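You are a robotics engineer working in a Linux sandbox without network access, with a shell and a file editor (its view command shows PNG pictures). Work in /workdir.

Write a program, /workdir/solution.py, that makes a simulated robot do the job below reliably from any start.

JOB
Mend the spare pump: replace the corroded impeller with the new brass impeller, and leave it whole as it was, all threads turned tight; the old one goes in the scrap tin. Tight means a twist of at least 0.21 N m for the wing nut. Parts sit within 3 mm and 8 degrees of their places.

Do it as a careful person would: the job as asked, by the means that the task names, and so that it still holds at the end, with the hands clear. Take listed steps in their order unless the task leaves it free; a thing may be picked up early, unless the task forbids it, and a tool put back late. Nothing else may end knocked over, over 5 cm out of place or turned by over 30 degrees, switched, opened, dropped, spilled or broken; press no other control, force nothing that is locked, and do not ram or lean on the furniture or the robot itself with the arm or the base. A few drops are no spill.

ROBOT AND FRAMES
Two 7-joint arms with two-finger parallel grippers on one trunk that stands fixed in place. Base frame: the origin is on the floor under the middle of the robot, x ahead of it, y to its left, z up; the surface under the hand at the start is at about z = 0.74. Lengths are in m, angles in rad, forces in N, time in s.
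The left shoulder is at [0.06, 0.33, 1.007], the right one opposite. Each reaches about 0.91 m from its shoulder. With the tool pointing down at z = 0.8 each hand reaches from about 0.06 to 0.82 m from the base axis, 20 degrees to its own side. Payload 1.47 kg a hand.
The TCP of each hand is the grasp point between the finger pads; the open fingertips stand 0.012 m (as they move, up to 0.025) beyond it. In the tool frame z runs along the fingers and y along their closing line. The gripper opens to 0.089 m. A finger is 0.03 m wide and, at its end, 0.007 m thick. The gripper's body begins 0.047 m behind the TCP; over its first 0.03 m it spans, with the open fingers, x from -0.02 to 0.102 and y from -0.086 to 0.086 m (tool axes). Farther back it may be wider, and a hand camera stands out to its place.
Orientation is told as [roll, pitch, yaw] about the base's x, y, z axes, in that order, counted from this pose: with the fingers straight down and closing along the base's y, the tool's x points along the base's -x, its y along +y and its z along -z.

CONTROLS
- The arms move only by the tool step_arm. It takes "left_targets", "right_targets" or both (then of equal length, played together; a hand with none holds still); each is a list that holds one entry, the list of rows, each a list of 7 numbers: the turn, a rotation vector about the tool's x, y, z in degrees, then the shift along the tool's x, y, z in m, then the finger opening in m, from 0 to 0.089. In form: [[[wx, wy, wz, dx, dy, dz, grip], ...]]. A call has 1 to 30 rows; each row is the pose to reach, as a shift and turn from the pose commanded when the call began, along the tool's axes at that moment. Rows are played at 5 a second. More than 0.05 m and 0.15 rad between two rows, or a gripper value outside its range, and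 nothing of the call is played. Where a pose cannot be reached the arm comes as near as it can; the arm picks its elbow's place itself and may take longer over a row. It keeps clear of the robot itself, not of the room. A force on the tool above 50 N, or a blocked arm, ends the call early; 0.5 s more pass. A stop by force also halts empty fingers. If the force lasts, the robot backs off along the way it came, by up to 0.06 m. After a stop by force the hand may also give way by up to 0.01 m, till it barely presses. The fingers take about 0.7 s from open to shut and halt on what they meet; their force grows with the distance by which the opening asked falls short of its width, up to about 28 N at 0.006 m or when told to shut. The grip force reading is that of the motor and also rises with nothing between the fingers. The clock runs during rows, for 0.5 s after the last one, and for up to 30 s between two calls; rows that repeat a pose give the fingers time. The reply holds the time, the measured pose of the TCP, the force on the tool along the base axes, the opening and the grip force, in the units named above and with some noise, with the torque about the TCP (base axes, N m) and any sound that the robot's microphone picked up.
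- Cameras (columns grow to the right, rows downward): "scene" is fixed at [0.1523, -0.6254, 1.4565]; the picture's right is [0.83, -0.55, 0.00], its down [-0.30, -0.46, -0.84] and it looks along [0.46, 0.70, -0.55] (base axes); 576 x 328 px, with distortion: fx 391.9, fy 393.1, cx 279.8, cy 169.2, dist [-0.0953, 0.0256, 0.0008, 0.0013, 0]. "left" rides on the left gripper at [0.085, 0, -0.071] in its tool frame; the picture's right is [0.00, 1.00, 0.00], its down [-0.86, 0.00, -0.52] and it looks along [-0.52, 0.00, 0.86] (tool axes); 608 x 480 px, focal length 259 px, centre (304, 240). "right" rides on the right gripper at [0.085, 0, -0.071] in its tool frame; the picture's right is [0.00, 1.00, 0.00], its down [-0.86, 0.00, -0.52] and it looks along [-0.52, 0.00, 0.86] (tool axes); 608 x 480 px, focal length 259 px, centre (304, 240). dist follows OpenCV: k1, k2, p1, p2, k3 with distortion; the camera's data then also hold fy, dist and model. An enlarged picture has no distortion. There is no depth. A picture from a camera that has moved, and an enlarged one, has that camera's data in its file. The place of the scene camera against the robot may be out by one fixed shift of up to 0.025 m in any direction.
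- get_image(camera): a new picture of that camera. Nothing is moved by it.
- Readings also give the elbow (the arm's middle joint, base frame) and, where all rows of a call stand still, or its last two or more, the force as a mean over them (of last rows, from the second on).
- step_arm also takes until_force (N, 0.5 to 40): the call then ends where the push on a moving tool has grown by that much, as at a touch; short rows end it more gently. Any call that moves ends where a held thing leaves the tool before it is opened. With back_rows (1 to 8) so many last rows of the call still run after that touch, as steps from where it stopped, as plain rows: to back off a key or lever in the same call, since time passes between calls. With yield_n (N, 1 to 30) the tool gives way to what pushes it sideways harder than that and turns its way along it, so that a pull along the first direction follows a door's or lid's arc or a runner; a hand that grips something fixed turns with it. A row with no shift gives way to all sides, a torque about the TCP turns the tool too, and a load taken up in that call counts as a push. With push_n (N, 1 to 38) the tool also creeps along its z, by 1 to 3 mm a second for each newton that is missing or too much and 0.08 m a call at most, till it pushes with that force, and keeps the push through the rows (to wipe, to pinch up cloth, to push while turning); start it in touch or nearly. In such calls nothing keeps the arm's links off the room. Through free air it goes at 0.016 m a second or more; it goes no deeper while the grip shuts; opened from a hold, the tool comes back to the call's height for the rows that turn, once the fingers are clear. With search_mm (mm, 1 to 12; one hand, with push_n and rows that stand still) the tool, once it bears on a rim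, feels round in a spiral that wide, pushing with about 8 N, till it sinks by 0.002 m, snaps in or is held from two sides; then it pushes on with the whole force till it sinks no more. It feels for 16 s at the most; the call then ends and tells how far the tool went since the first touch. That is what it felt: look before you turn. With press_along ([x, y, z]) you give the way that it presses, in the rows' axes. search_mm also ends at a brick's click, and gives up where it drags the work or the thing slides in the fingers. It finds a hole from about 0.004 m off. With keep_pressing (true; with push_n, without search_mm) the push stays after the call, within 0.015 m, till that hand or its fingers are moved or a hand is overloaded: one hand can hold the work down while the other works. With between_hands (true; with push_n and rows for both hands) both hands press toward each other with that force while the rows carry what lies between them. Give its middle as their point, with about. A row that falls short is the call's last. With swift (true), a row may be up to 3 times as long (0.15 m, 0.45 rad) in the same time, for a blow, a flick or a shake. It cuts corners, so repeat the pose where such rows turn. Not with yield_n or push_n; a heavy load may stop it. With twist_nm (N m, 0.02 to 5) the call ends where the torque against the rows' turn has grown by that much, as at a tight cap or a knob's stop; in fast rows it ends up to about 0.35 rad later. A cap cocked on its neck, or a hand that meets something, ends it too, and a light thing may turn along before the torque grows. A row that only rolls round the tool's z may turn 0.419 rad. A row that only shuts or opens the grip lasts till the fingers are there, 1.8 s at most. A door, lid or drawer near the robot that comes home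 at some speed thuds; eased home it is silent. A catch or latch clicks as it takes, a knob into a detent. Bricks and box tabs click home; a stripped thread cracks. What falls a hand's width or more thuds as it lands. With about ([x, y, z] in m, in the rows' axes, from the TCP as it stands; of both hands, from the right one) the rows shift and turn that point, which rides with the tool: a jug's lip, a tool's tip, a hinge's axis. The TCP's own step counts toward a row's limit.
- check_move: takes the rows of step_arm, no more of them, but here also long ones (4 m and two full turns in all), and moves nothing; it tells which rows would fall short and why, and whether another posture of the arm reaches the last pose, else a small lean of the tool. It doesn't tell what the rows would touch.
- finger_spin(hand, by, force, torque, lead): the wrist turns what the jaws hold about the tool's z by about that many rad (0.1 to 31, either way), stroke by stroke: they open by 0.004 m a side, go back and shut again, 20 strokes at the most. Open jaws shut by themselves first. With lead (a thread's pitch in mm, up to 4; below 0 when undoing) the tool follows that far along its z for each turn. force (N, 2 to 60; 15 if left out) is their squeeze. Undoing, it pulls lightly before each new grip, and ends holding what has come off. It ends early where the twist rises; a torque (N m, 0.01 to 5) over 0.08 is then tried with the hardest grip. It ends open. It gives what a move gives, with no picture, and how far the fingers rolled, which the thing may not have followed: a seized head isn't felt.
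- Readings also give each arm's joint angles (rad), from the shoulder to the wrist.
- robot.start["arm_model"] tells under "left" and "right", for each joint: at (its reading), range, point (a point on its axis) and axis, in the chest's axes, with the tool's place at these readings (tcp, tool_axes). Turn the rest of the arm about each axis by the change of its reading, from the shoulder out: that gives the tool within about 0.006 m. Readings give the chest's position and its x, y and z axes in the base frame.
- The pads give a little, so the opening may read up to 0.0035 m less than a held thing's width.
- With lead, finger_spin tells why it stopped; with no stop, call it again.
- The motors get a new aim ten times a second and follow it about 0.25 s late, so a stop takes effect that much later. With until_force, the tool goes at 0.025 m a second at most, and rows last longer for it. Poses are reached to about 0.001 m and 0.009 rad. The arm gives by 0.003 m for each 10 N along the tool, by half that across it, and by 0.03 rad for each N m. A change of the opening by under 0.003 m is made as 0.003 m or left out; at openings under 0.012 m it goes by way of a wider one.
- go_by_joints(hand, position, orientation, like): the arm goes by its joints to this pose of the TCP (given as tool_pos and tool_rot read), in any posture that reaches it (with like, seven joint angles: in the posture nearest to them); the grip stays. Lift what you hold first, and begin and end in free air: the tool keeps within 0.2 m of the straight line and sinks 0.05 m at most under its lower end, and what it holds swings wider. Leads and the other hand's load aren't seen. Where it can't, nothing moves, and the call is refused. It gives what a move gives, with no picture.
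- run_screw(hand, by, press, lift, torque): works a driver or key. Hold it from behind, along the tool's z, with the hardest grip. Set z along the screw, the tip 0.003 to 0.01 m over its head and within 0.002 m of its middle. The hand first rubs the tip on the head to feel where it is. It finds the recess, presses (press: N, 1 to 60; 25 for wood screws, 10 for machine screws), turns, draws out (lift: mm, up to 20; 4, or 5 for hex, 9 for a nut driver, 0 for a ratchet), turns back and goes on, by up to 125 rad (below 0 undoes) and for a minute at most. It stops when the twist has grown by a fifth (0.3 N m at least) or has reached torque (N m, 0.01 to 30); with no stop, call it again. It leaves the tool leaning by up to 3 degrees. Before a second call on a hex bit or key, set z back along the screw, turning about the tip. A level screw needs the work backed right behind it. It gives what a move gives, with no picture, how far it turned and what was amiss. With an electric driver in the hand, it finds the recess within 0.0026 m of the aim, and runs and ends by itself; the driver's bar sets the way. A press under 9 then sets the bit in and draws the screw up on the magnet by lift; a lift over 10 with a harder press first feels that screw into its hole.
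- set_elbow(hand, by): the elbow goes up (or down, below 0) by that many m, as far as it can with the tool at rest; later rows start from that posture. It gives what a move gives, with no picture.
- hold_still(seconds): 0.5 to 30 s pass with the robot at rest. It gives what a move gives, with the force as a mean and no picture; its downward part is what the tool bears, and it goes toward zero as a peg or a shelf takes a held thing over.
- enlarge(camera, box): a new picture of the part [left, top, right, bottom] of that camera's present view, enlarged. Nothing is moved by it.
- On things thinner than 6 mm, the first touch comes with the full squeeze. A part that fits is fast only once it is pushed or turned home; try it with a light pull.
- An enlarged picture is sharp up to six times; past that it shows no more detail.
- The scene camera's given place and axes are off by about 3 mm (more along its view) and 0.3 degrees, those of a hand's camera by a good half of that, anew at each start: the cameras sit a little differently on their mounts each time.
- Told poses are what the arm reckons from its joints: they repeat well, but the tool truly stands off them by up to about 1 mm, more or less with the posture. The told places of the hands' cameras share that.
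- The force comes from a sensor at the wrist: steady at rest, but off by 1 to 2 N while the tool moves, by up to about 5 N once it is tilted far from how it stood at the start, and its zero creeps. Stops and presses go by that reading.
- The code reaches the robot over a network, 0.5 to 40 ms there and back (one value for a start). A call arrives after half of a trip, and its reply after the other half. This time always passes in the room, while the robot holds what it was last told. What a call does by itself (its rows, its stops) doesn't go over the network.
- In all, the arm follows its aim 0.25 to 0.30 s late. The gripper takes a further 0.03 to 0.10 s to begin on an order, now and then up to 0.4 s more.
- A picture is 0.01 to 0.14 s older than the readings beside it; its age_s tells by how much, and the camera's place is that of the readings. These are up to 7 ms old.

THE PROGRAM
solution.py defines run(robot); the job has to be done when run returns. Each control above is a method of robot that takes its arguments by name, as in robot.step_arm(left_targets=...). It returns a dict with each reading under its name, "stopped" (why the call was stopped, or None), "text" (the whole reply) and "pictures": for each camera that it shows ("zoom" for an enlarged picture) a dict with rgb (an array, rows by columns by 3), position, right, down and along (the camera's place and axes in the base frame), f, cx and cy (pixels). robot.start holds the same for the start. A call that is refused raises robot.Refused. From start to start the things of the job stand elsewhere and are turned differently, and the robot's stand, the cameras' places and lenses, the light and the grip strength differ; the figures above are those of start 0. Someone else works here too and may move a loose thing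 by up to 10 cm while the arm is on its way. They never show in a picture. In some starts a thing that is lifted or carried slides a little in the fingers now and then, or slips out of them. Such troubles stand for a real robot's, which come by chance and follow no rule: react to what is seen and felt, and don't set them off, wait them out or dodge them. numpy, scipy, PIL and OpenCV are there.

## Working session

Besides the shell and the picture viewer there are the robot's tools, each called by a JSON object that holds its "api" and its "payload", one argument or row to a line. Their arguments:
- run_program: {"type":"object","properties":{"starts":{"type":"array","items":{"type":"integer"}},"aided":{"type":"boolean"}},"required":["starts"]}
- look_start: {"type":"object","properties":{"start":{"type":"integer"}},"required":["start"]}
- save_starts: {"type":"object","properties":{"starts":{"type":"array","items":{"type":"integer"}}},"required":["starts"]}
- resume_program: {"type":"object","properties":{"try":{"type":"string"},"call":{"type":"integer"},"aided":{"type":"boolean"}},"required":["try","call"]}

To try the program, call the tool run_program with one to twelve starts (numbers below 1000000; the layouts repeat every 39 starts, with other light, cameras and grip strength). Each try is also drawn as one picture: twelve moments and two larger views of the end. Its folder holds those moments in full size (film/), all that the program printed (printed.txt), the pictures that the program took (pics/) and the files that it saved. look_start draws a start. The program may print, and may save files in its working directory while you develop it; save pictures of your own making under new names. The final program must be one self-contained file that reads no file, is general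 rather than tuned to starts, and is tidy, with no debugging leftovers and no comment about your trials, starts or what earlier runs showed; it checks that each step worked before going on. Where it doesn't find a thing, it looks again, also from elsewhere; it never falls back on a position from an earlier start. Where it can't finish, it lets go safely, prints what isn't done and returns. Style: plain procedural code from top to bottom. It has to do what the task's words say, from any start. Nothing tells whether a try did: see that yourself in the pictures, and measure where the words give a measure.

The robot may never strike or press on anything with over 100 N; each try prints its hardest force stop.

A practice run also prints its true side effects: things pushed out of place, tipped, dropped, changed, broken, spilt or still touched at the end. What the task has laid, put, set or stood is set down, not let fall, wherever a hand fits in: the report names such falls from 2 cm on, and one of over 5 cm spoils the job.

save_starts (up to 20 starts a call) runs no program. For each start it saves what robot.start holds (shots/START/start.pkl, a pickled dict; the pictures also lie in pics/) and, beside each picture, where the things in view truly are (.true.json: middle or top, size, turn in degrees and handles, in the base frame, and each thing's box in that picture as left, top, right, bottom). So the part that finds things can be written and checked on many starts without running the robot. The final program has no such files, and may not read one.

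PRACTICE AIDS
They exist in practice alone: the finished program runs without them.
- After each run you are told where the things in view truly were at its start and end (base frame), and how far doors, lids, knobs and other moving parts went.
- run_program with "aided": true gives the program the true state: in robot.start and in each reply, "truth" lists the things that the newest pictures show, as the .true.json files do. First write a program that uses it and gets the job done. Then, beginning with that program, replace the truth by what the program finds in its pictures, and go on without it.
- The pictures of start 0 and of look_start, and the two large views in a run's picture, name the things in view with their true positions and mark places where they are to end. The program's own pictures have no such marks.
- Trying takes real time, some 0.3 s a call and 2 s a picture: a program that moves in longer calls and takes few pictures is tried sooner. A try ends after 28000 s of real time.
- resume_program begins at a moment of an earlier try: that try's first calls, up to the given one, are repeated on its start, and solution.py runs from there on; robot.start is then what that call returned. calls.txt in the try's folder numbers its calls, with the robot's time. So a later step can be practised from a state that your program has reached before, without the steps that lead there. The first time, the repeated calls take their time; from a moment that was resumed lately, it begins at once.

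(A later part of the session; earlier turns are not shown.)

View /workdir/dev/scene0.png

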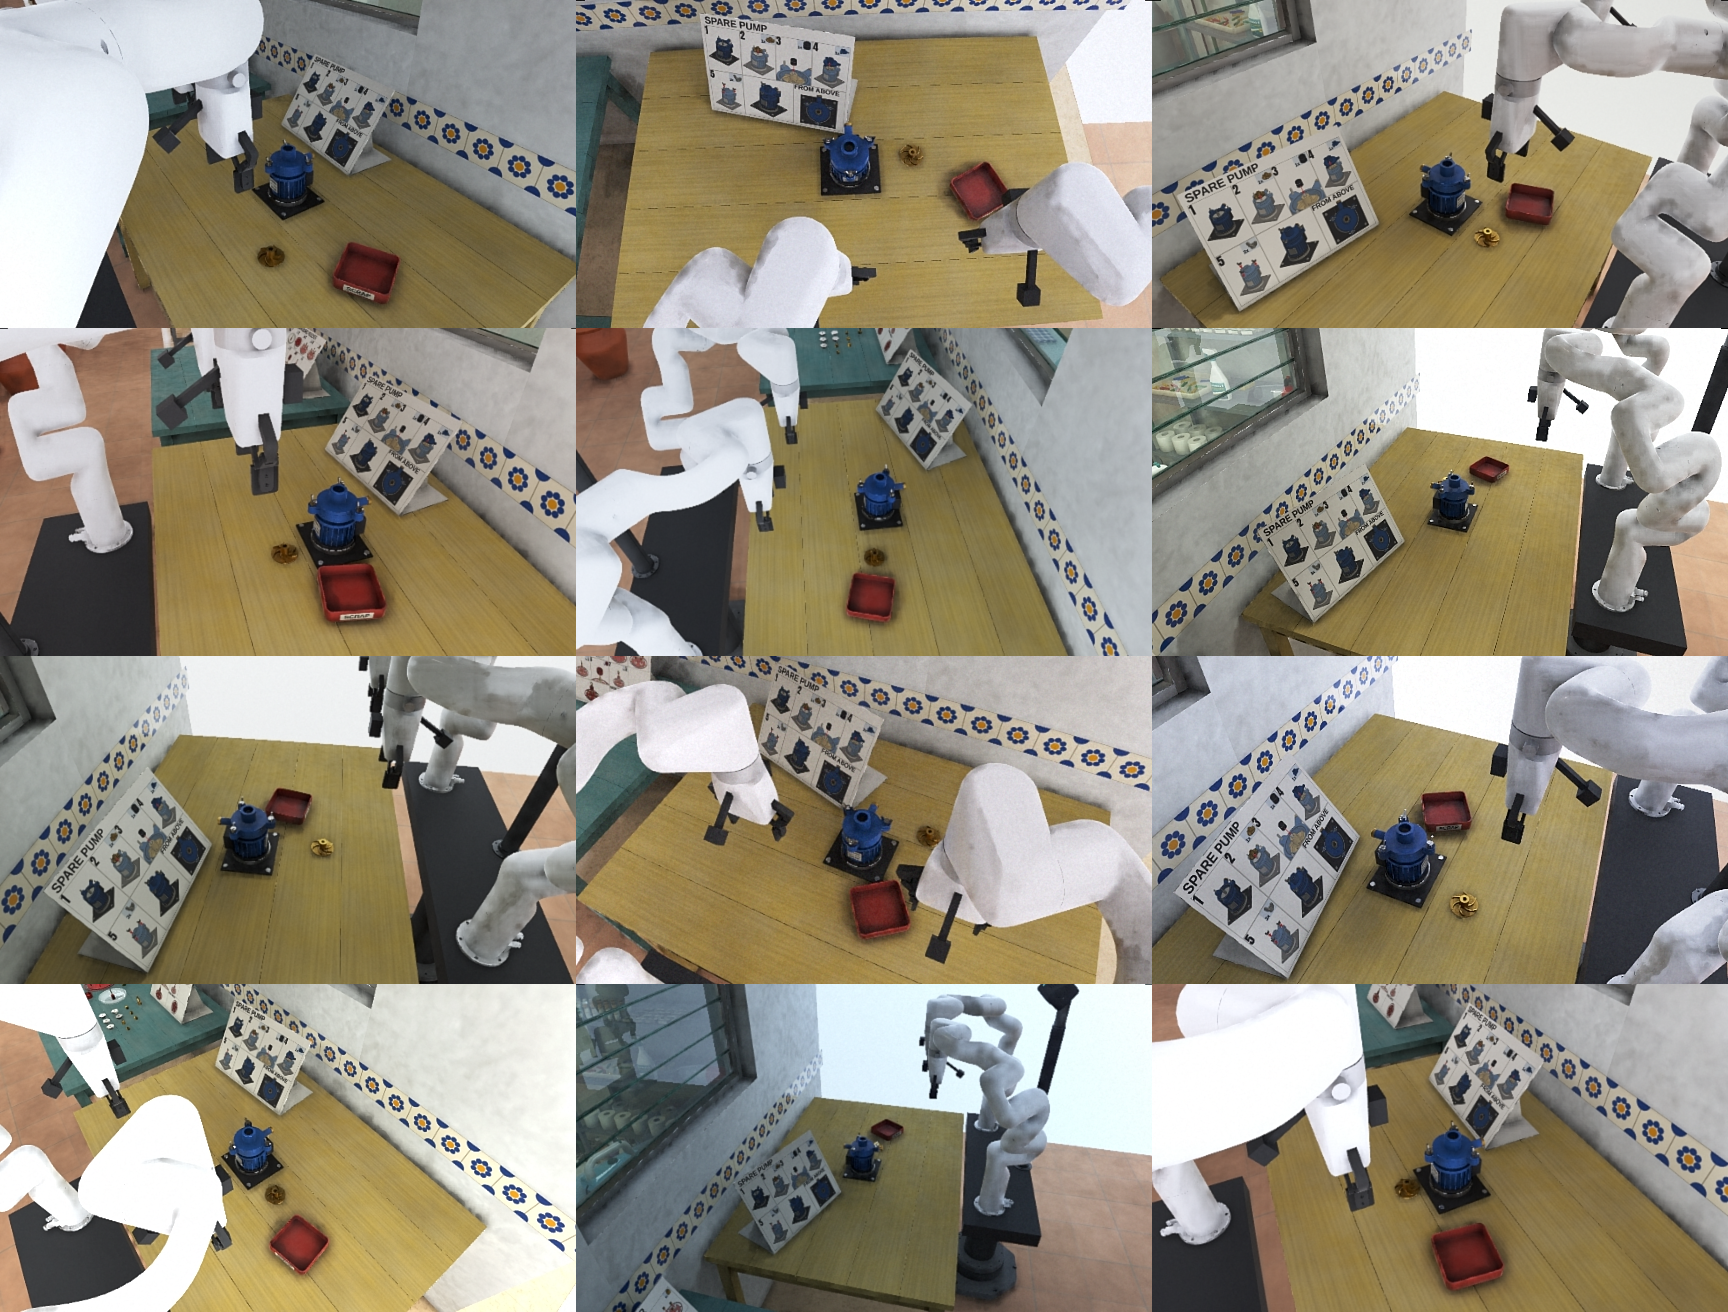

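```bash
cd /workdir; cat > dev/tab.py <<'E'
import json,pickle,glob,numpy as np,cv2
for s in range(39):
    th={}
    for c in ['scene','left','right']:
        for t in json.load(open(f'shots/{s}/pics/000_{c}.true.json'))['things']:
            p=t.get('centre',t.get('top'))
            th[t['name']]=(p,t['yaw'],t['size'])
    d=pickle.load(open(f'shots/{s}/start.pkl','rb'))
    pc=th['pump cover'][0]
    print(s,'pump',round(pc[0]+.012,3),pc[1],pc[2],th['pump cover'][1],'imp',th.get('brass impeller')[:2],'tin',th.get('scrap tin',[0,0])[:2],'L',np.round(d['left_tool_pos'],2),'R',np.round(d['right_tool_pos'],2),[k for k in th if k not in('pump cover','brass impeller','scrap tin','wing nut','shaft cap')], d['pictures']['left']['f'],d['pictures']['left']['rgb'].shape, 'dist' in d['pictures']['left'])
E
python3 dev/tab.py
cat > solution.py <<'E'
import numpy as np, cv2
from scipy.spatial.transform import Rotation as Rot
def save(n,p):
    cv2.imwrite(n+'.png',p['rgb'][:,:,::-1])
def run(robot):
    r=robot.enlarge(camera='scene',box=[115,5,295,135])
    print(r['text']); print({k:v for k,v in r['pictures']['zoom'].items() if k!='rgb'}, r['pictures']['zoom']['rgb'].shape)
    for b in ([120,10,210,75],[195,20,285,85],[120,65,210,130],[195,70,285,135],[230,115,320,200]):
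        r=robot.enlarge(camera='scene',box=b)
E
```

```text
0 pump 0.68 0.15 0.886 -90.0 imp ([0.506, -0.032, 0.754], 52.0) tin ([0.657, -0.209, 0.744], -59.0) L [0.42 0.19 1.08] R [ 0.37 -0.14  1.11] [] 258.8 (480, 608, 3) False
1 pump 0.68 0.15 0.886 -90.0 imp ([0.715, -0.031, 0.754], -37.0) tin ([0.591, -0.211, 0.744], -65.0) L [0.33 0.21 1.18] R [ 0.38 -0.09  1.18] [] 258.8 (480, 608, 3) False
2 pump 0.63 0.2 0.886 -90.0 imp ([0.473, 0.235, 0.754], 75.0) tin ([0.431, 0.055, 0.744], -71.0) L [0.38 0.37 1.12] R [ 0.39 -0.04  1.19] [] 258.8 (480, 608, 3) False
3 pump 0.63 0.15 0.886 -90.0 imp ([0.496, 0.139, 0.754], -99.0) tin ([0.595, -0.03, 0.744], -12.0) L [0.38 0.27 1.12] R [ 0.38 -0.1   1.16] [] 258.8 (480, 608, 3) False
4 pump 0.68 0.15 0.886 -90.0 imp ([0.638, -0.045, 0.754], 29.0) tin ([0.606, -0.191, 0.744], -107.0) L [0.42 0.2  1.09] R [ 0.36 -0.15  1.15] [] 258.8 (480, 608, 3) False
5 pump 0.63 0.1 0.886 -90.0 imp ([0.72, -0.092, 0.754], -161.0) tin ([0.57, -0.237, 0.744], -113.0) L [0.35 0.18 1.17] R [ 0.36 -0.16  1.16] [] 258.8 (480, 608, 3) False
6 pump 0.68 0.1 0.886 -90.0 imp ([0.469, 0.058, 0.754], 92.0) tin ([0.589, -0.103, 0.757], -101.0) L [0.35 0.17 1.11] R [ 0.37 -0.14  1.13] [] 258.8 (480, 608, 3) False
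7 pump 0.63 0.1 0.886 -90.0 imp ([0.757, -0.055, 0.754], 91.0) tin ([0.486, -0.011, 0.757], 36.0) L [0.41 0.22 1.09] R [ 0.36 -0.15  1.14] [] 258.8 (480, 608, 3) False
8 pump 0.63 0.2 0.886 -90.0 imp ([0.464, 0.236, 0.754], 56.0) tin ([0.617, -0.03, 0.744], -151.0) L [0.38 0.27 1.11] R [ 0.38 -0.09  1.13] [] 258.8 (480, 608, 3) False
9 pump 0.63 0.15 0.886 -90.0 imp ([0.617, -0.002, 0.754], -3.0) tin ([0.57, -0.181, 0.757], -78.0) L [0.34 0.2  1.18] R [ 0.36 -0.15  1.13] [] 258.8 (480, 608, 3) False
10 pump 0.63 0.2 0.886 -90.0 imp ([0.601, 0.016, 0.754], -139.0) tin ([0.574, -0.14, 0.744], -122.0) L [0.35 0.18 1.16] R [ 0.38 -0.08  1.17] [] 258.8 (480, 608, 3) False
11 pump 0.68 0.2 0.886 -90.0 imp ([0.566, 0.229, 0.754], -136.0) tin ([0.605, -0.025, 0.757], 172.0) L [0.33 0.21 1.16] R [ 0.39 -0.05  1.13] [] 258.8 (480, 608, 3) False
12 pump 0.63 0.25 0.886 -90.0 imp ([0.598, 0.413, 0.754], -134.0) tin ([0.618, -0.059, 0.744], -102.0) L [0.45 0.43 1.1 ] R [ 0.39 -0.02  1.17] [] 258.8 (480, 608, 3) False
13 pump 0.63 0.25 0.886 -90.0 imp ([0.478, 0.095, 0.754], -90.0) tin ([0.761, -0.072, 0.744], -111.0) L [0.35 0.3  1.12] R [ 0.49 -0.09  1.13] [] 258.8 (480, 608, 3) False
14 pump 0.63 0.1 0.886 -90.0 imp ([0.507, -0.074, 0.754], 123.0) tin ([0.737, -0.251, 0.744], -55.0) L [0.35 0.6  1.1 ] R [ 0.37 -0.12  1.12] [] 258.8 (480, 608, 3) False
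15 pump 0.63 0.15 0.886 -90.0 imp ([0.492, -0.122, 0.754], 96.0) tin ([0.689, -0.063, 0.744], -41.0) L [0.33 0.21 1.14] R [ 0.38 -0.09  1.16] [] 258.8 (480, 608, 3) False
16 pump 0.68 0.1 0.886 -90.0 imp ([0.498, 0.083, 0.754], -137.0) tin ([0.689, -0.253, 0.744], -69.0) L [0.34 0.2  1.16] R [ 0.36 -0.16  1.13] [] 258.8 (480, 608, 3) False
17 pump 0.63 0.15 0.886 -90.0 imp ([0.632, 0.003, 0.754], 140.0) tin ([0.606, -0.215, 0.744], -59.0) L [0.47 0.23 1.09] R [ 0.38 -0.1   1.12] [] 258.8 (480, 608, 3) False
18 pump 0.63 0.05 0.886 -90.0 imp ([0.649, 0.207, 0.754], 97.0) tin ([0.562, -0.191, 0.757], -57.0) L [0.35 0.17 1.19] R [ 0.36 -0.16  1.12] [] 258.8 (480, 608, 3) False
19 pump 0.63 0.15 0.886 -90.0 imp ([0.468, 0.158, 0.754], -38.0) tin ([0.744, -0.031, 0.744], 78.0) L [0.41 0.22 1.09] R [ 0.38 -0.08  1.1 ] [] 258.8 (480, 608, 3) False
20 pump 0.63 0.05 0.886 -90.0 imp ([0.485, -0.121, 0.754], 133.0) tin ([0.803, -0.005, 0.744], 100.0) L [0.36 0.15 1.19] R [ 0.37 -0.13  1.09] [] 258.8 (480, 608, 3) False
21 pump 0.63 0.2 0.886 -90.0 imp ([0.489, 0.065, 0.754], -17.0) tin ([0.69, -0.12, 0.744], -114.0) L [0.4  0.23 1.11] R [ 0.39 -0.06  1.08] [] 258.8 (480, 608, 3) False
22 pump 0.68 0.15 0.886 -90.0 imp ([0.528, -0.001, 0.754], -79.0) tin ([0.621, -0.222, 0.757], -61.0) L [0.39 0.24 1.1 ] R [ 0.38 -0.09  1.09] [] 258.8 (480, 608, 3) False
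23 pump 0.63 0.15 0.886 -90.0 imp ([0.752, 0.165, 0.754], -130.0) tin ([0.588, -0.063, 0.744], 128.0) L [0.38 0.26 1.15] R [ 0.38 -0.1   1.17] [] 258.8 (480, 608, 3) False
24 pump 0.63 0.15 0.886 -90.0 imp ([0.447, -0.095, 0.754], 12.0) tin ([0.592, -0.107, 0.744], -63.0) L [0.4  0.24 1.09] R [ 0.38 -0.11  1.17] [] 258.8 (480, 608, 3) False
25 pump 0.63 0.2 0.886 -90.0 imp ([0.43, 0.128, 0.754], -119.0) tin ([0.484, -0.036, 0.757], 161.0) L [0.33 0.21 1.16] R [ 0.39 -0.07  1.15] [] 258.8 (480, 608, 3) False
26 pump 0.63 0.1 0.886 -90.0 imp ([0.711, -0.046, 0.754], 32.0) tin ([0.627, -0.209, 0.744], 174.0) L [0.35 0.17 1.13] R [ 0.36 -0.16  1.12] [] 258.8 (480, 608, 3) False
27 pump 0.63 0.25 0.886 -90.0 imp ([0.463, 0.058, 0.754], 123.0) tin ([0.665, 0.011, 0.757], -65.0) L [0.31 0.24 1.15] R [ 0.46 -0.05  1.14] [] 258.8 (480, 608, 3) False
28 pump 0.63 0.15 0.886 -90.0 imp ([0.482, 0.089, 0.754], -59.0) tin ([0.631, -0.096, 0.744], -155.0) L [0.4  0.23 1.18] R [ 0.37 -0.11  1.15] [] 258.8 (480, 608, 3) False
29 pump 0.63 0.1 0.886 -90.0 imp ([0.641, -0.085, 0.754], 76.0) tin ([0.424, 0.063, 0.757], -132.0) L [0.4  0.23 1.1 ] R [ 0.37 -0.12  1.14] [] 258.8 (480, 608, 3) False
30 pump 0.63 0.2 0.886 -90.0 imp ([0.442, 0.051, 0.754], 109.0) tin ([0.595, -0.076, 0.744], 175.0) L [0.34 0.19 1.17] R [ 0.32 -0.05  1.18] [] 258.8 (480, 608, 3) False
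31 pump 0.68 0.1 0.886 -90.0 imp ([0.711, -0.075, 0.754], -98.0) tin ([0.64, -0.279, 0.744], -99.0) L [0.36 0.15 1.19] R [ 0.34 -0.19  1.18] [] 258.8 (480, 608, 3) False
32 pump 0.63 0.15 0.886 -90.0 imp ([0.7, 0.01, 0.754], 57.0) tin ([0.407, -0.061, 0.757], -138.0) L [0.31 0.64 1.12] R [ 0.38 -0.09  1.18] [] 258.8 (480, 608, 3) False
33 pump 0.68 0.15 0.886 -90.0 imp ([0.448, -0.003, 0.754], -148.0) tin ([0.645, -0.034, 0.744], -78.0) L [0.42 0.19 1.08] R [ 0.38 -0.08  1.15] [] 258.8 (480, 608, 3) False
34 pump 0.63 0.05 0.886 -90.0 imp ([0.37, -0.025, 0.754], 148.0) tin ([0.609, -0.173, 0.757], -72.0) L [0.38 0.11 1.11] R [ 0.37 -0.12  1.09] [] 258.8 (480, 608, 3) False
35 pump 0.63 0.25 0.886 -90.0 imp ([0.615, 0.043, 0.754], 27.0) tin ([0.653, -0.118, 0.744], -66.0) L [0.42 0.27 1.11] R [ 0.38 -0.1   1.14] [] 258.8 (480, 608, 3) False
36 pump 0.63 0.15 0.886 -90.0 imp ([0.693, -0.031, 0.754], -86.0) tin ([0.526, -0.137, 0.757], -93.0) L [0.39 0.25 1.11] R [ 0.38 -0.11  1.14] [] 258.8 (480, 608, 3) False
37 pump 0.63 0.25 0.886 -90.0 imp ([0.763, 0.244, 0.754], -165.0) tin ([0.699, -0.036, 0.744], -106.0) L [0.39 0.3  1.1 ] R [ 0.38 -0.08  1.15] [] 258.8 (480, 608, 3) False
38 pump 0.68 0.1 0.886 -90.0 imp ([0.482, -0.043, 0.754], -36.0) tin ([0.638, -0.146, 0.744], -98.0) L [0.42 0.19 1.08] R [ 0.37 -0.14  1.19] [] 258.8 (480, 608, 3) False
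```

{"api": "run_program", "payload": {
  "starts": [1],
  "aided": true
}}

```text
start 1: the program ran to its end; ended at 0 s after 6 calls; force stops 0; side effects: none; picture: runs/003_start1/film.png
truly, at the start (base frame, m): brass impeller middle [0.715, -0.031, 0.754], turned -37.0 degrees; pump cover middle [0.668, 0.15, 0.886], turned -90.0 degrees; shaft cap middle [0.68, 0.15, 0.888], turned -90.0 degrees; wing nut middle [0.618, 0.15, 0.884], turned -90.0 degrees; wing nut middle [0.711, 0.096, 0.884], turned -90.0 degrees; wing nut middle [0.711, 0.204, 0.884], turned -90.0 degrees; scrap tin top [0.591, -0.211, 0.744], turned -65.0 degrees
truly, at the end (base frame, m): brass impeller middle [0.715, -0.031, 0.754], turned -37.0 degrees; pump cover middle [0.668, 0.15, 0.886], turned -90.0 degrees; shaft cap middle [0.68, 0.15, 0.888], turned -90.0 degrees; wing nut middle [0.618, 0.15, 0.884], turned -90.0 degrees; wing nut middle [0.711, 0.096, 0.884], turned -90.0 degrees; wing nut middle [0.711, 0.204, 0.884], turned -90.0 degrees; corroded impeller middle [0.68, 0.15, 0.866], turned -90.0 degrees; scrap tin top [0.591, -0.211, 0.744], turned -65.0 degrees
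2.42 times; it has an f, cx and cy of its own
{'position': array([0.2749, 0.1397, 1.8586]), 'right': array([-0.0501, -0.9987,  0.    ]), 'down': array([-0.9383,  0.0471, -0.3426]), 'along': array([ 0.3422, -0.0172, -0.9395]), 'f': 998.2, 'cx': 475.3, 'cy': 408.8, 'age_s': 0.094} (326, 576, 3)
```

```bash
cd /workdir; ls -R runs/003_start1; cat runs/003_start1/calls.txt; python3 - <<'E'
import cv2,glob,numpy as np
fs=sorted(glob.glob('/workdir/runs/003_start1/pics/*zoom*.png'))
print(fs)
ims=[cv2.resize(cv2.imread(f),(864,490),interpolation=cv2.INTER_CUBIC) for f in fs]
cv2.imwrite('/workdir/dev/a.png',np.vstack([np.hstack(ims[i:i+2]) for i in range(0,6,2)]))
E
```

```text
runs/003_start1:
calls.txt
film
film.png
pics
printed.txt
solution.py

runs/003_start1/film:
00_0s.png
01_0s.png
02_0s.png
03_0s.png
04_0s.png
05_0s.png
06_0s.png
07_0s.png
08_0s.png
09_0s.png
10_0s.png
11_0s.png

runs/003_start1/pics:
000_left.json
000_left.png
000_right.json
000_right.png
000_scene.json
000_scene.png
001_zoom.json
001_zoom.png
002_zoom.json
002_zoom.png
003_zoom.json
003_zoom.png
004_zoom.json
004_zoom.png
005_zoom.json
005_zoom.png
006_zoom.json
006_zoom.png
1 0.0 s enlarge
2 0.1 s enlarge
3 0.1 s enlarge
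4 0.1 s enlarge
5 0.1 s enlarge
6 0.1 s enlarge
['/workdir/runs/003_start1/pics/001_zoom.png', '/workdir/runs/003_start1/pics/002_zoom.png', '/workdir/runs/003_start1/pics/003_zoom.png', '/workdir/runs/003_start1/pics/004_zoom.png', '/workdir/runs/003_start1/pics/005_zoom.png', '/workdir/runs/003_start1/pics/006_zoom.png']
```

View /workdir/dev/a.png

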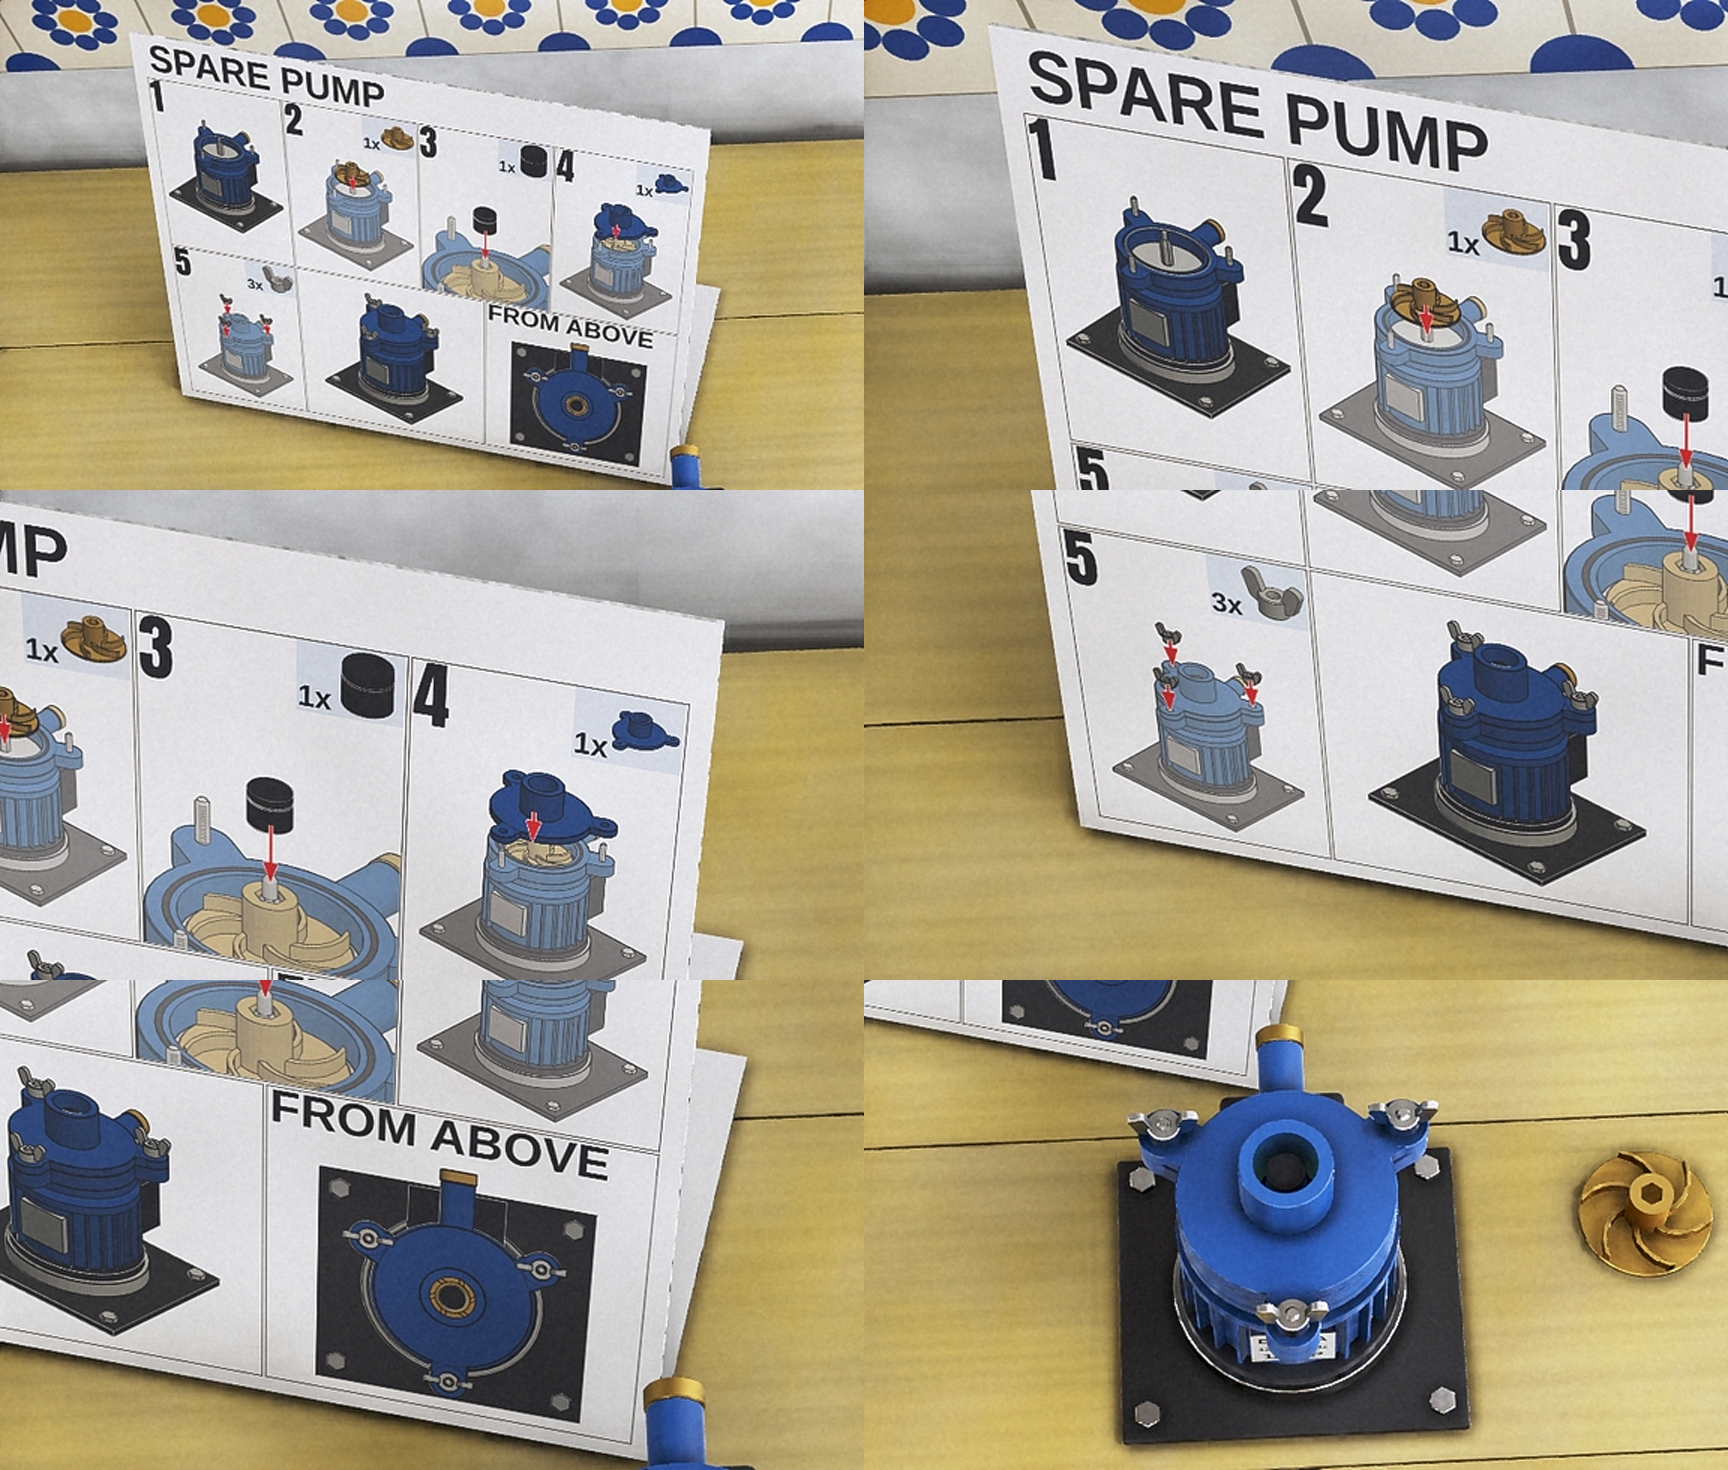

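```bash
cd /workdir; cat > dev/lib.py <<'E'
import numpy as np, cv2, pickle
from scipy.spatial.transform import Rotation as Rot
R0=np.diag([-1.,1.,-1.])
S={}
def note(r):
    S['r']=r
    return r
def pose(h):
    r=S['r']
    return np.array(r[h+'_tool_pos']), Rot.from_euler('xyz',r[h+'_tool_rot']).as_matrix()@R0
def down(yaw):
    return Rot.from_euler('z',yaw,degrees=True).as_matrix()@R0
def brief(h,tag=''):
    r=S['r']
    print(tag,'t',r['time'],r[h+'_tool_pos'],r[h+'_tool_rot'],'F',r[h+'_force'],'M',r[h+'_moment'],'w',r[h+'_grip_width'],r[h+'_grip_force'],'q',r[h+'_joint angles'],'stop',r['stopped'])
    ex=[l for l in r['text'].split('\n') if not l.startswith(('left_','right_','chest','time'))]
    if ex: print('     ',ex)
def truth(tag=''):
    for t in S['r'].get('truth',[]):
        print('      truth',tag,{k:v for k,v in t.items() if k!='box'})
def move(robot,h,p,R=None,grip=None,step=0.04,turn=0.13,hold=0,**kw):
    p0,Rc=pose(h)
    if R is None: R=Rc
    if grip is None: grip=S.get('grip'+h,0.089)
    S['grip'+h]=grip
    d=Rc.T@(np.array(p)-p0); w=Rot.from_matrix(Rc.T@R).as_rotvec()
    n=max(1,int(np.ceil(np.linalg.norm(d)/step)),int(np.ceil(np.linalg.norm(w)/turn)))
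    n=min(n,30-hold)
    rows=[[*np.degrees(w*k/n),*(d*k/n),grip] for k in range(1,n+1)]
    rows+= [rows[-1]]*hold
    rows=[[float(x) for x in r] for r in rows]
    return note(robot.step_arm(**{h+'_targets':[rows]},**kw))
def shift(robot,h,d,grip=None,n=1,hold=0,**kw):
    if grip is None: grip=S.get('grip'+h,0.089)
    S['grip'+h]=grip
    d=np.array(d,float)
    if len(d)==3: d=np.r_[0,0,0,d]
    rows=[[*(d*k/n),grip] for k in range(1,n+1)]
    rows+= [rows[-1]]*hold
    rows=[[float(x) for x in r] for r in rows]
    return note(robot.step_arm(**{h+'_targets':[rows]},**kw))
def project(pic,P):
    d=np.array(P)-pic['position']
    z=d@pic['along']
    return np.array([pic['cx']+pic['f']*(d@pic['right'])/z,pic['cy']+pic['f']*(d@pic['down'])/z])
def zoom(robot,h,P,half=0.03,name=None):
    pic=robot.get_image(camera=h)['pictures'][h]
    u,v=project(pic,P)
    z=(np.array(P)-pic['position'])@pic['along']
    hh=max(40,half*pic['f']/z); hw=hh*608/480
    box=[int(max(0,u-hw)),int(max(0,v-hh)),int(min(608,u+hw)),int(min(480,v+hh))]
    r=robot.enlarge(camera=h,box=box)
    if name:
        cv2.imwrite(name+'.png',r['pictures']['zoom']['rgb'][:,:,::-1]); cv2.imwrite(name+'_full.png',pic['rgb'][:,:,::-1])
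    return r['pictures']['zoom']
E
cat > dev/mk.sh <<'E'
#!/bin/bash
# mk.sh exp.py : builds solution.py from lib + experiment
cat /workdir/dev/lib.py "$1" > /workdir/solution.py
E
chmod +x dev/mk.sh
cat > dev/e1.py <<'E'
def run(robot):
    note(robot.start); h='left'
    print([m for m in dir(robot) if not m.startswith('_')])
    C=np.array([0.68,0.15,0.885])
    r=move(robot,h,C+[0,0,0.12],down(0)); brief(h); print(r.keys(), r['pictures'].keys())
    r=move(robot,h,C+[0,0,0.12],down(0)); brief(h)
    zoom(robot,h,C,0.08,'a')
    N=np.array([0.618,0.15,0.884])
    move(robot,h,N+[0,0,0.05],down(0),grip=0.045); brief(h)
    move(robot,h,N+[0,0,0.05],down(0)); brief(h)
    zoom(robot,h,N,0.02,'b')
    move(robot,h,N+[0,0,0.05],down(90),grip=0.03); brief(h)
    move(robot,h,N+[0,0,0.05],down(90)); brief(h)
    zoom(robot,h,N,0.02,'c')
    move(robot,h,N+[0,0,0.05],down(90),grip=0.0,hold=4); brief(h)
    zoom(robot,h,N+[0,0,0.05],0.02,'d')
    truth()
E
dev/mk.sh dev/e1.py
python3 - <<'E'
import pickle,numpy as np
d=pickle.load(open('/workdir/shots/0/start.pkl','rb'))
m=d['arm_model']['left']
P=np.array(m['point']);A=np.array(m['axis'])
print(np.linalg.norm(P[3]-P[0]),np.linalg.norm(P[4]-P[3]),P[6]-P[5],np.array(m['tcp'])-P[5])
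E
```

```text
0.2976154733880616 0.3511452406056503 [ 0.0442 -0.0619 -0.0969] [ 0.0444 -0.0619 -0.2467]
```

{"api": "run_program", "payload": {
  "starts": [0],
  "aided": true
}}

```text
start 0: the program ran to its end; ended at 11 s after 15 calls; force stops 0; side effects: none; picture: runs/004_start0/film.png
truly, at the start (base frame, m): brass impeller middle [0.506, -0.032, 0.754], turned 52.0 degrees; pump cover middle [0.668, 0.15, 0.886], turned -90.0 degrees; shaft cap middle [0.68, 0.15, 0.888], turned -90.0 degrees; wing nut middle [0.618, 0.15, 0.884], turned -90.0 degrees; wing nut middle [0.711, 0.096, 0.884], turned -90.0 degrees; wing nut middle [0.711, 0.204, 0.884], turned -90.0 degrees; scrap tin top [0.657, -0.209, 0.744], turned -59.0 degrees
truly, at the end (base frame, m): brass impeller middle [0.506, -0.032, 0.754], turned 52.0 degrees; pump cover middle [0.668, 0.15, 0.886], turned -90.0 degrees; shaft cap middle [0.68, 0.15, 0.888], turned -90.0 degrees; wing nut middle [0.618, 0.15, 0.884], turned -90.0 degrees; wing nut middle [0.711, 0.096, 0.884], turned -90.0 degrees; wing nut middle [0.711, 0.204, 0.884], turned -90.0 degrees; scrap tin top [0.657, -0.209, 0.744], turned -59.0 degrees; scrap tin middle [0.657, -0.209, 0.757], turned -59.0 degrees; spare pump leaflet middle [1.008, 0.334, 0.873], turned -93.0 degrees
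3] M [0.0, -0.01, 0.0] w 0.0444 0.0 q [2.56, -0.89, -1.798, 1.529, -0.869, 1.422, -2.321] stop None
      ["left joints allow a turn about the tool's z of: [0.873, -5.585]"]
 t 5.5 [0.6187, 0.1503, 0.9342] [-0.002, 0.002, -0.002] F [0.1, -0.2, 0.1] M [0.02, 0.02, 0.0] w 0.0444 0.1 q [2.566, -0.894, -1.799, 1.522, -0.873, 1.426, -2.332] stop None
      ["left joints allow a turn about the tool's z of: [0.873, -5.76]"]
 t 8.8 [0.618, 0.1498, 0.9346] [-0.003, -0.007, 1.567] F [0.2, 0.3, 0.2] M [-0.07, 0.04, -0.01] w 0.0296 0.0 q [2.651, -0.707, -2.032, 1.548, -0.656, 1.3, -0.866] stop None
      ["left joints allow a turn about the tool's z of: [2.443, -4.014]"]
 t 9.5 [0.6183, 0.1501, 0.9334] [0.003, 0.001, 1.576] F [0.1, -0.2, 0.1] M [0.02, 0.02, -0.01] w 0.0296 0.0 q [2.649, -0.71, -2.032, 1.546, -0.649, 1.299, -0.864] stop None
      ["left joints allow a turn about the tool's z of: [2.443, -4.014]"]
 t 11.2 [0.6178, 0.1496, 0.9343] [-0.003, 0.005, 1.567] F [-0.1, 0.1, 0.3] M [-0.02, -0.02, 0.0] w 0.0 22.9 q [2.637, -0.707, -2.023, 1.557, -0.651, 1.286, -0.869] stop None
      ["left joints allow a turn about the tool's z of: [2.443, -4.189]"]
      truth  {'name': 'brass impeller', 'centre': [0.506, -0.032, 0.754], 'size': [0.068, 0.068, 0.028], 'yaw': 52.0, 'tilt': 0, 'foot_top_z': [0.74, 0.768]}
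      truth  {'name': 'pump cover', 'centre': [0.668, 0.15, 0.886], 'size': [0.132, 0.124, 0.04], 'yaw': -90.0, 'tilt': 0, 'foot_top_z': [0.866, 0.906]}
      truth  {'name': 'shaft cap', 'centre': [0.68, 0.15, 0.888], 'size': [0.018, 0.018, 0.016], 'yaw': -90.0, 'tilt': 0, 'foot_top_z': [0.88, 0.896]}
      truth  {'name': 'wing nut', 'centre': [0.618, 0.15, 0.884], 'size': [0.031, 0.015, 0.019], 'yaw': -90.0, 'tilt': 0, 'foot_top_z': [0.874, 0.893]}
      truth  {'name': 'wing nut', 'centre': [0.711, 0.096, 0.884], 'size': [0.031, 0.015, 0.019], 'yaw': -90.0, 'tilt': 0, 'foot_top_z': [0.874, 0.893]}
      truth  {'name': 'wing nut', 'centre': [0.711, 0.204, 0.884], 'size': [0.031, 0.015, 0.019], 'yaw': -90.0, 'tilt': 0, 'foot_top_z': [0.874, 0.893]}
      truth  {'name': 'scrap tin', 'top': [0.657, -0.209, 0.744], 'size': [0.124, 0.124], 'yaw': -59.0}
      truth  {'name': 'scrap tin', 'centre': [0.657, -0.209, 0.757], 'size': [0.13, 0.13, 0.035], 'yaw': -59.0, 'tilt': 0, 'foot_top_z': [0.74, 0.775]}
      truth  {'name': 'spare pump leaflet', 'centre': [1.008, 0.334, 0.873], 'size': [0.42, 0.193, 0.265], 'yaw': -93.0, 'tilt': 0, 'foot_top_z': [0.74, 1.005]}
```

```bash
cd /workdir; cat > dev/mont.py <<'E'
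import sys,cv2,numpy as np
# mont.py out cols files...
out=sys.argv[1]; cols=int(sys.argv[2]); fs=sys.argv[3:]
W=min(608,1824//cols); H=W*480//608
ims=[]
for f in fs:
    i=cv2.imread(f); s=min(W/i.shape[1],H/i.shape[0]); i=cv2.resize(i,None,fx=s,fy=s,interpolation=cv2.INTER_AREA if s<1 else cv2.INTER_CUBIC)
    c=np.zeros((H,W,3),np.uint8); c[:min(H,i.shape[0]),:min(W,i.shape[1])]=i[:H,:W]
    cv2.putText(c,'/'.join(f.split('/')[-2:])[-34:],(4,14),0,0.45,(0,0,255),1)
    ims.append(c)
while len(ims)%cols: ims.append(np.zeros((H,W,3),np.uint8))
cv2.imwrite(out,np.vstack([np.hstack(ims[i:i+cols]) for i in range(0,len(ims),cols)]))
E
ls runs/004_start0 runs/004_start0/pics; head -12 runs/004_start0/printed.txt; cat runs/004_start0/calls.txt; cd runs/004_start0; python3 ../../dev/mont.py ../../dev/a.png 3 a_full.png b_full.png d_full.png a.png b.png c.png 
```

```text
runs/004_start0:
a.png
a_full.png
b.png
b_full.png
c.png
c_full.png
calls.txt
d.png
d_full.png
film
film.png
pics
printed.txt
solution.py

runs/004_start0/pics:
000_left.json
000_left.png
000_right.json
000_right.png
000_scene.json
000_scene.png
003_left.json
003_left.png
004_zoom.json
004_zoom.png
008_left.json
008_left.png
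009_zoom.json
009_zoom.png
012_left.json
012_left.png
013_zoom.json
013_zoom.png
016_left.json
016_left.png
017_zoom.json
017_zoom.png
['Refused', 'start']
 t 2.0 [0.6796, 0.1501, 1.0049] [-0.002, 0.002, -0.002] F [0.4, -0.5, 0.0] M [0.05, 0.06, 0.0] w 0.0887 0.0 q [2.89, -0.949, -1.915, 0.951, -0.878, 1.688, -2.513] stop None
      ["left joints allow a turn about the tool's z of: [0.524, -5.585]"]
dict_keys(['stopped', 'text', 'time', 'left_tool_pos', 'left_tool_rot', 'left_force', 'left_moment', 'left_grip_width', 'left_grip_force', 'left_joint angles', 'left_elbow', 'right_tool_pos', 'right_tool_rot', 'right_force', 'right_moment', 'right_grip_width', 'right_grip_force', 'right_joint angles', 'right_elbow', "left joints allow a turn about the tool's z of", 'chest position', 'chest axes', 'truth', 'pictures']) dict_keys([])
 t 2.8 [0.6805, 0.1501, 1.0046] [0.0, -0.002, -0.001] F [0.1, -0.2, 0.2] M [0.02, 0.01, 0.0] w 0.0887 0.0 q [2.89, -0.949, -1.915, 0.951, -0.88, 1.684, -2.513] stop None
      ["left joints allow a turn about the tool's z of: [0.524, -5.585]"]
 t 4.7 [0.6173, 0.1498, 0.934] [-0.002, 0.002, 0.007] F [0.0, 0.0, 0.3] M [0.0, -0.01, 0.0] w 0.0444 0.0 q [2.56, -0.89, -1.798, 1.529, -0.869, 1.422, -2.321] stop None
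      ["left joints allow a turn about the tool's z of: [0.873, -5.585]"]
 t 5.5 [0.6187, 0.1503, 0.9342] [-0.002, 0.002, -0.002] F [0.1, -0.2, 0.1] M [0.02, 0.02, 0.0] w 0.0444 0.1 q [2.566, -0.894, -1.799, 1.522, -0.873, 1.426, -2.332] stop None
      ["left joints allow a turn about the tool's z of: [0.873, -5.76]"]
 t 8.8 [0.618, 0.1498, 0.9346] [-0.003, -0.007, 1.567] F [0.2, 0.3, 0.2] M [-0.07, 0.04, -0.01] w 0.0296 0.0 q [2.651, -0.707, -2.032, 1.548, -0.656, 1.3, -0.866] stop None
      ["left joints allow a turn about the tool's z of: [2.443, -4.014]"]
1 2.0 s step_arm
2 2.8 s step_arm
3 2.8 s get_image
4 2.9 s enlarge
5 4.7 s step_arm
6 5.5 s step_arm
7 5.5 s get_image
8 5.5 s enlarge
9 8.8 s step_arm
10 9.5 s step_arm
11 9.6 s get_image
12 9.6 s enlarge
13 11.2 s step_arm
14 11.3 s get_image
15 11.3 s enlarge
```

View /workdir/dev/a.png

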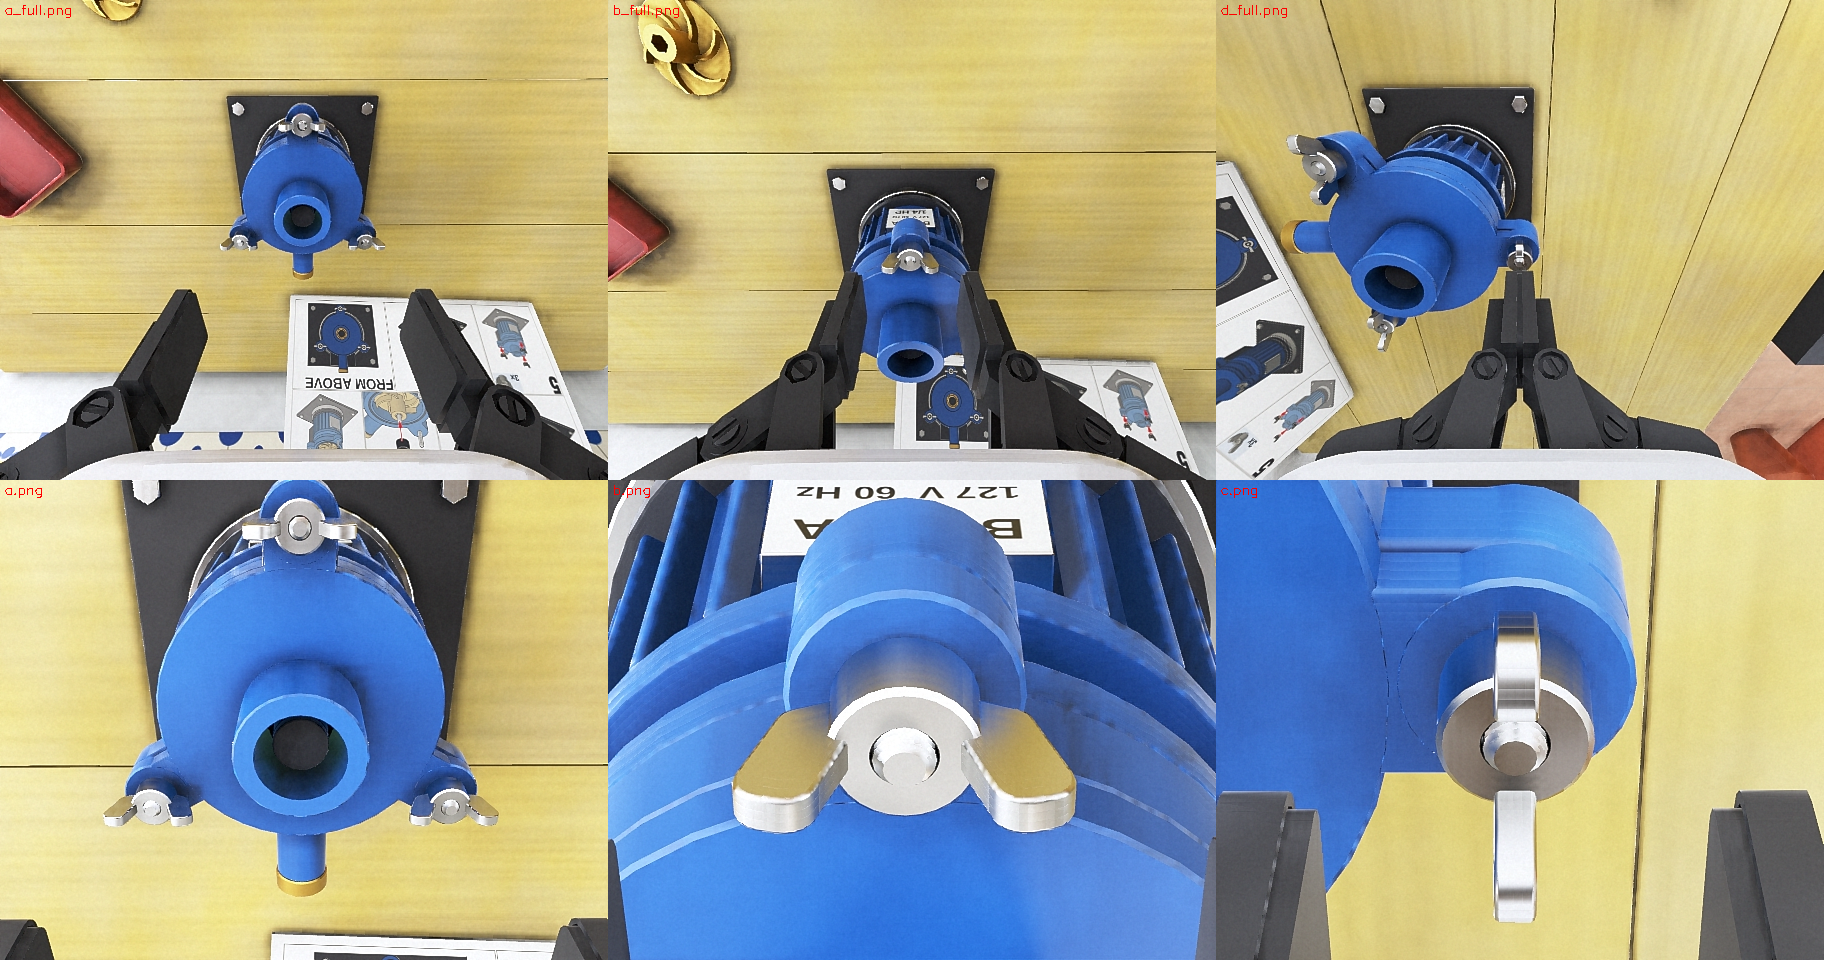

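```bash
cd /workdir; python3 - <<'E'
import re
s=open('dev/lib.py').read()
s=s.replace("""def note(r):
    S['r']=r
    return r
""","""def note(r):
    S['r']=r
    return r
def resync(h):
    S['cmd'+h]=pose(h)
def cmd(h):
    if 'cmd'+h not in S: resync(h)
    return S['cmd'+h]
def after(h,r,p,R,kw):
    note(r)
    if r['stopped'] or any(k in kw for k in ('push_n','yield_n')): resync(h)
    else: S['cmd'+h]=(np.array(p,float),R)
    return r
""")
s=s.replace("    p0,Rc=pose(h)\n","    p0,Rc=cmd(h)\n")
s=s.replace("""    rows=[[float(x) for x in r] for r in rows]
    return note(robot.step_arm(**{h+'_targets':[rows]},**kw))
def shift""","""    rows=[[float(x) for x in r] for r in rows]
    return after(h,robot.step_arm(**{h+'_targets':[rows]},**kw),p,R,kw)
def shift""")
s=s.replace("""    rows=[[float(x) for x in r] for r in rows]
    return note(robot.step_arm(**{h+'_targets':[rows]},**kw))
def project""","""    rows=[[float(x) for x in r] for r in rows]
    p0,Rc=cmd(h)
    return after(h,robot.step_arm(**{h+'_targets':[rows]},**kw),p0+Rc@d[3:],Rc@Rot.from_rotvec(d[:3],degrees=True).as_matrix(),kw)
def spin(robot,h,**kw):
    r=note(robot.finger_spin(hand=h,**kw)); resync(h); brief(h,'spin %s'%kw); return r
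def tr(robot,h,*names):
    r=robot.get_image(camera=h)
    for t in r.get('truth',[]):
        if any(n in t['name'] for n in names): print('      truth',{k:v for k,v in t.items() if k!='box'})
def project""")
s=s.replace("('left_','right_','chest','time')","('left_','right_','chest','time','left joints','right joints')")
open('dev/lib.py','w').write(s)
E
cat > dev/e2.py <<'E'
def run(robot):
    note(robot.start); h='left'
    T=np.array([0.50,0.25,0.79])
    move(robot,h,T+[0,0,0.1],down(0))
    for g in (0.089,0.06,0.036,0.018,0.0):
        move(robot,h,T,down(0),grip=g,hold=4); brief(h)
        move(robot,h,T-[0,0,0.045],down(0),step=0.002,until_force=3,hold=0); brief(h,'touch %g'%g)
        move(robot,h,T,down(0))
    N=np.array([0.618,0.15,0.884])
    move(robot,h,T+[0,0,0.17],down(0),grip=0.02)
    move(robot,h,N+[0,0,0.06],down(90),grip=0.02); brief(h)
    move(robot,h,[N[0],N[1],0.912],down(90),step=0.01,hold=2); brief(h)
    zoom(robot,h,N,0.02,'a')
    shift(robot,h,[0,0,0],grip=0.0,hold=3); brief(h)
    zoom(robot,h,N,0.02,'b')
    spin(robot,h,by=-3.14,force=20,lead=-1.0)
    zoom(robot,h,N,0.02,'c'); tr(robot,h,'nut')
    spin(robot,h,by=-12.56,force=20,lead=-1.0)
    zoom(robot,h,N,0.02,'d'); tr(robot,h,'nut')
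E
dev/mk.sh dev/e2.py
```

```text
(no output)
```

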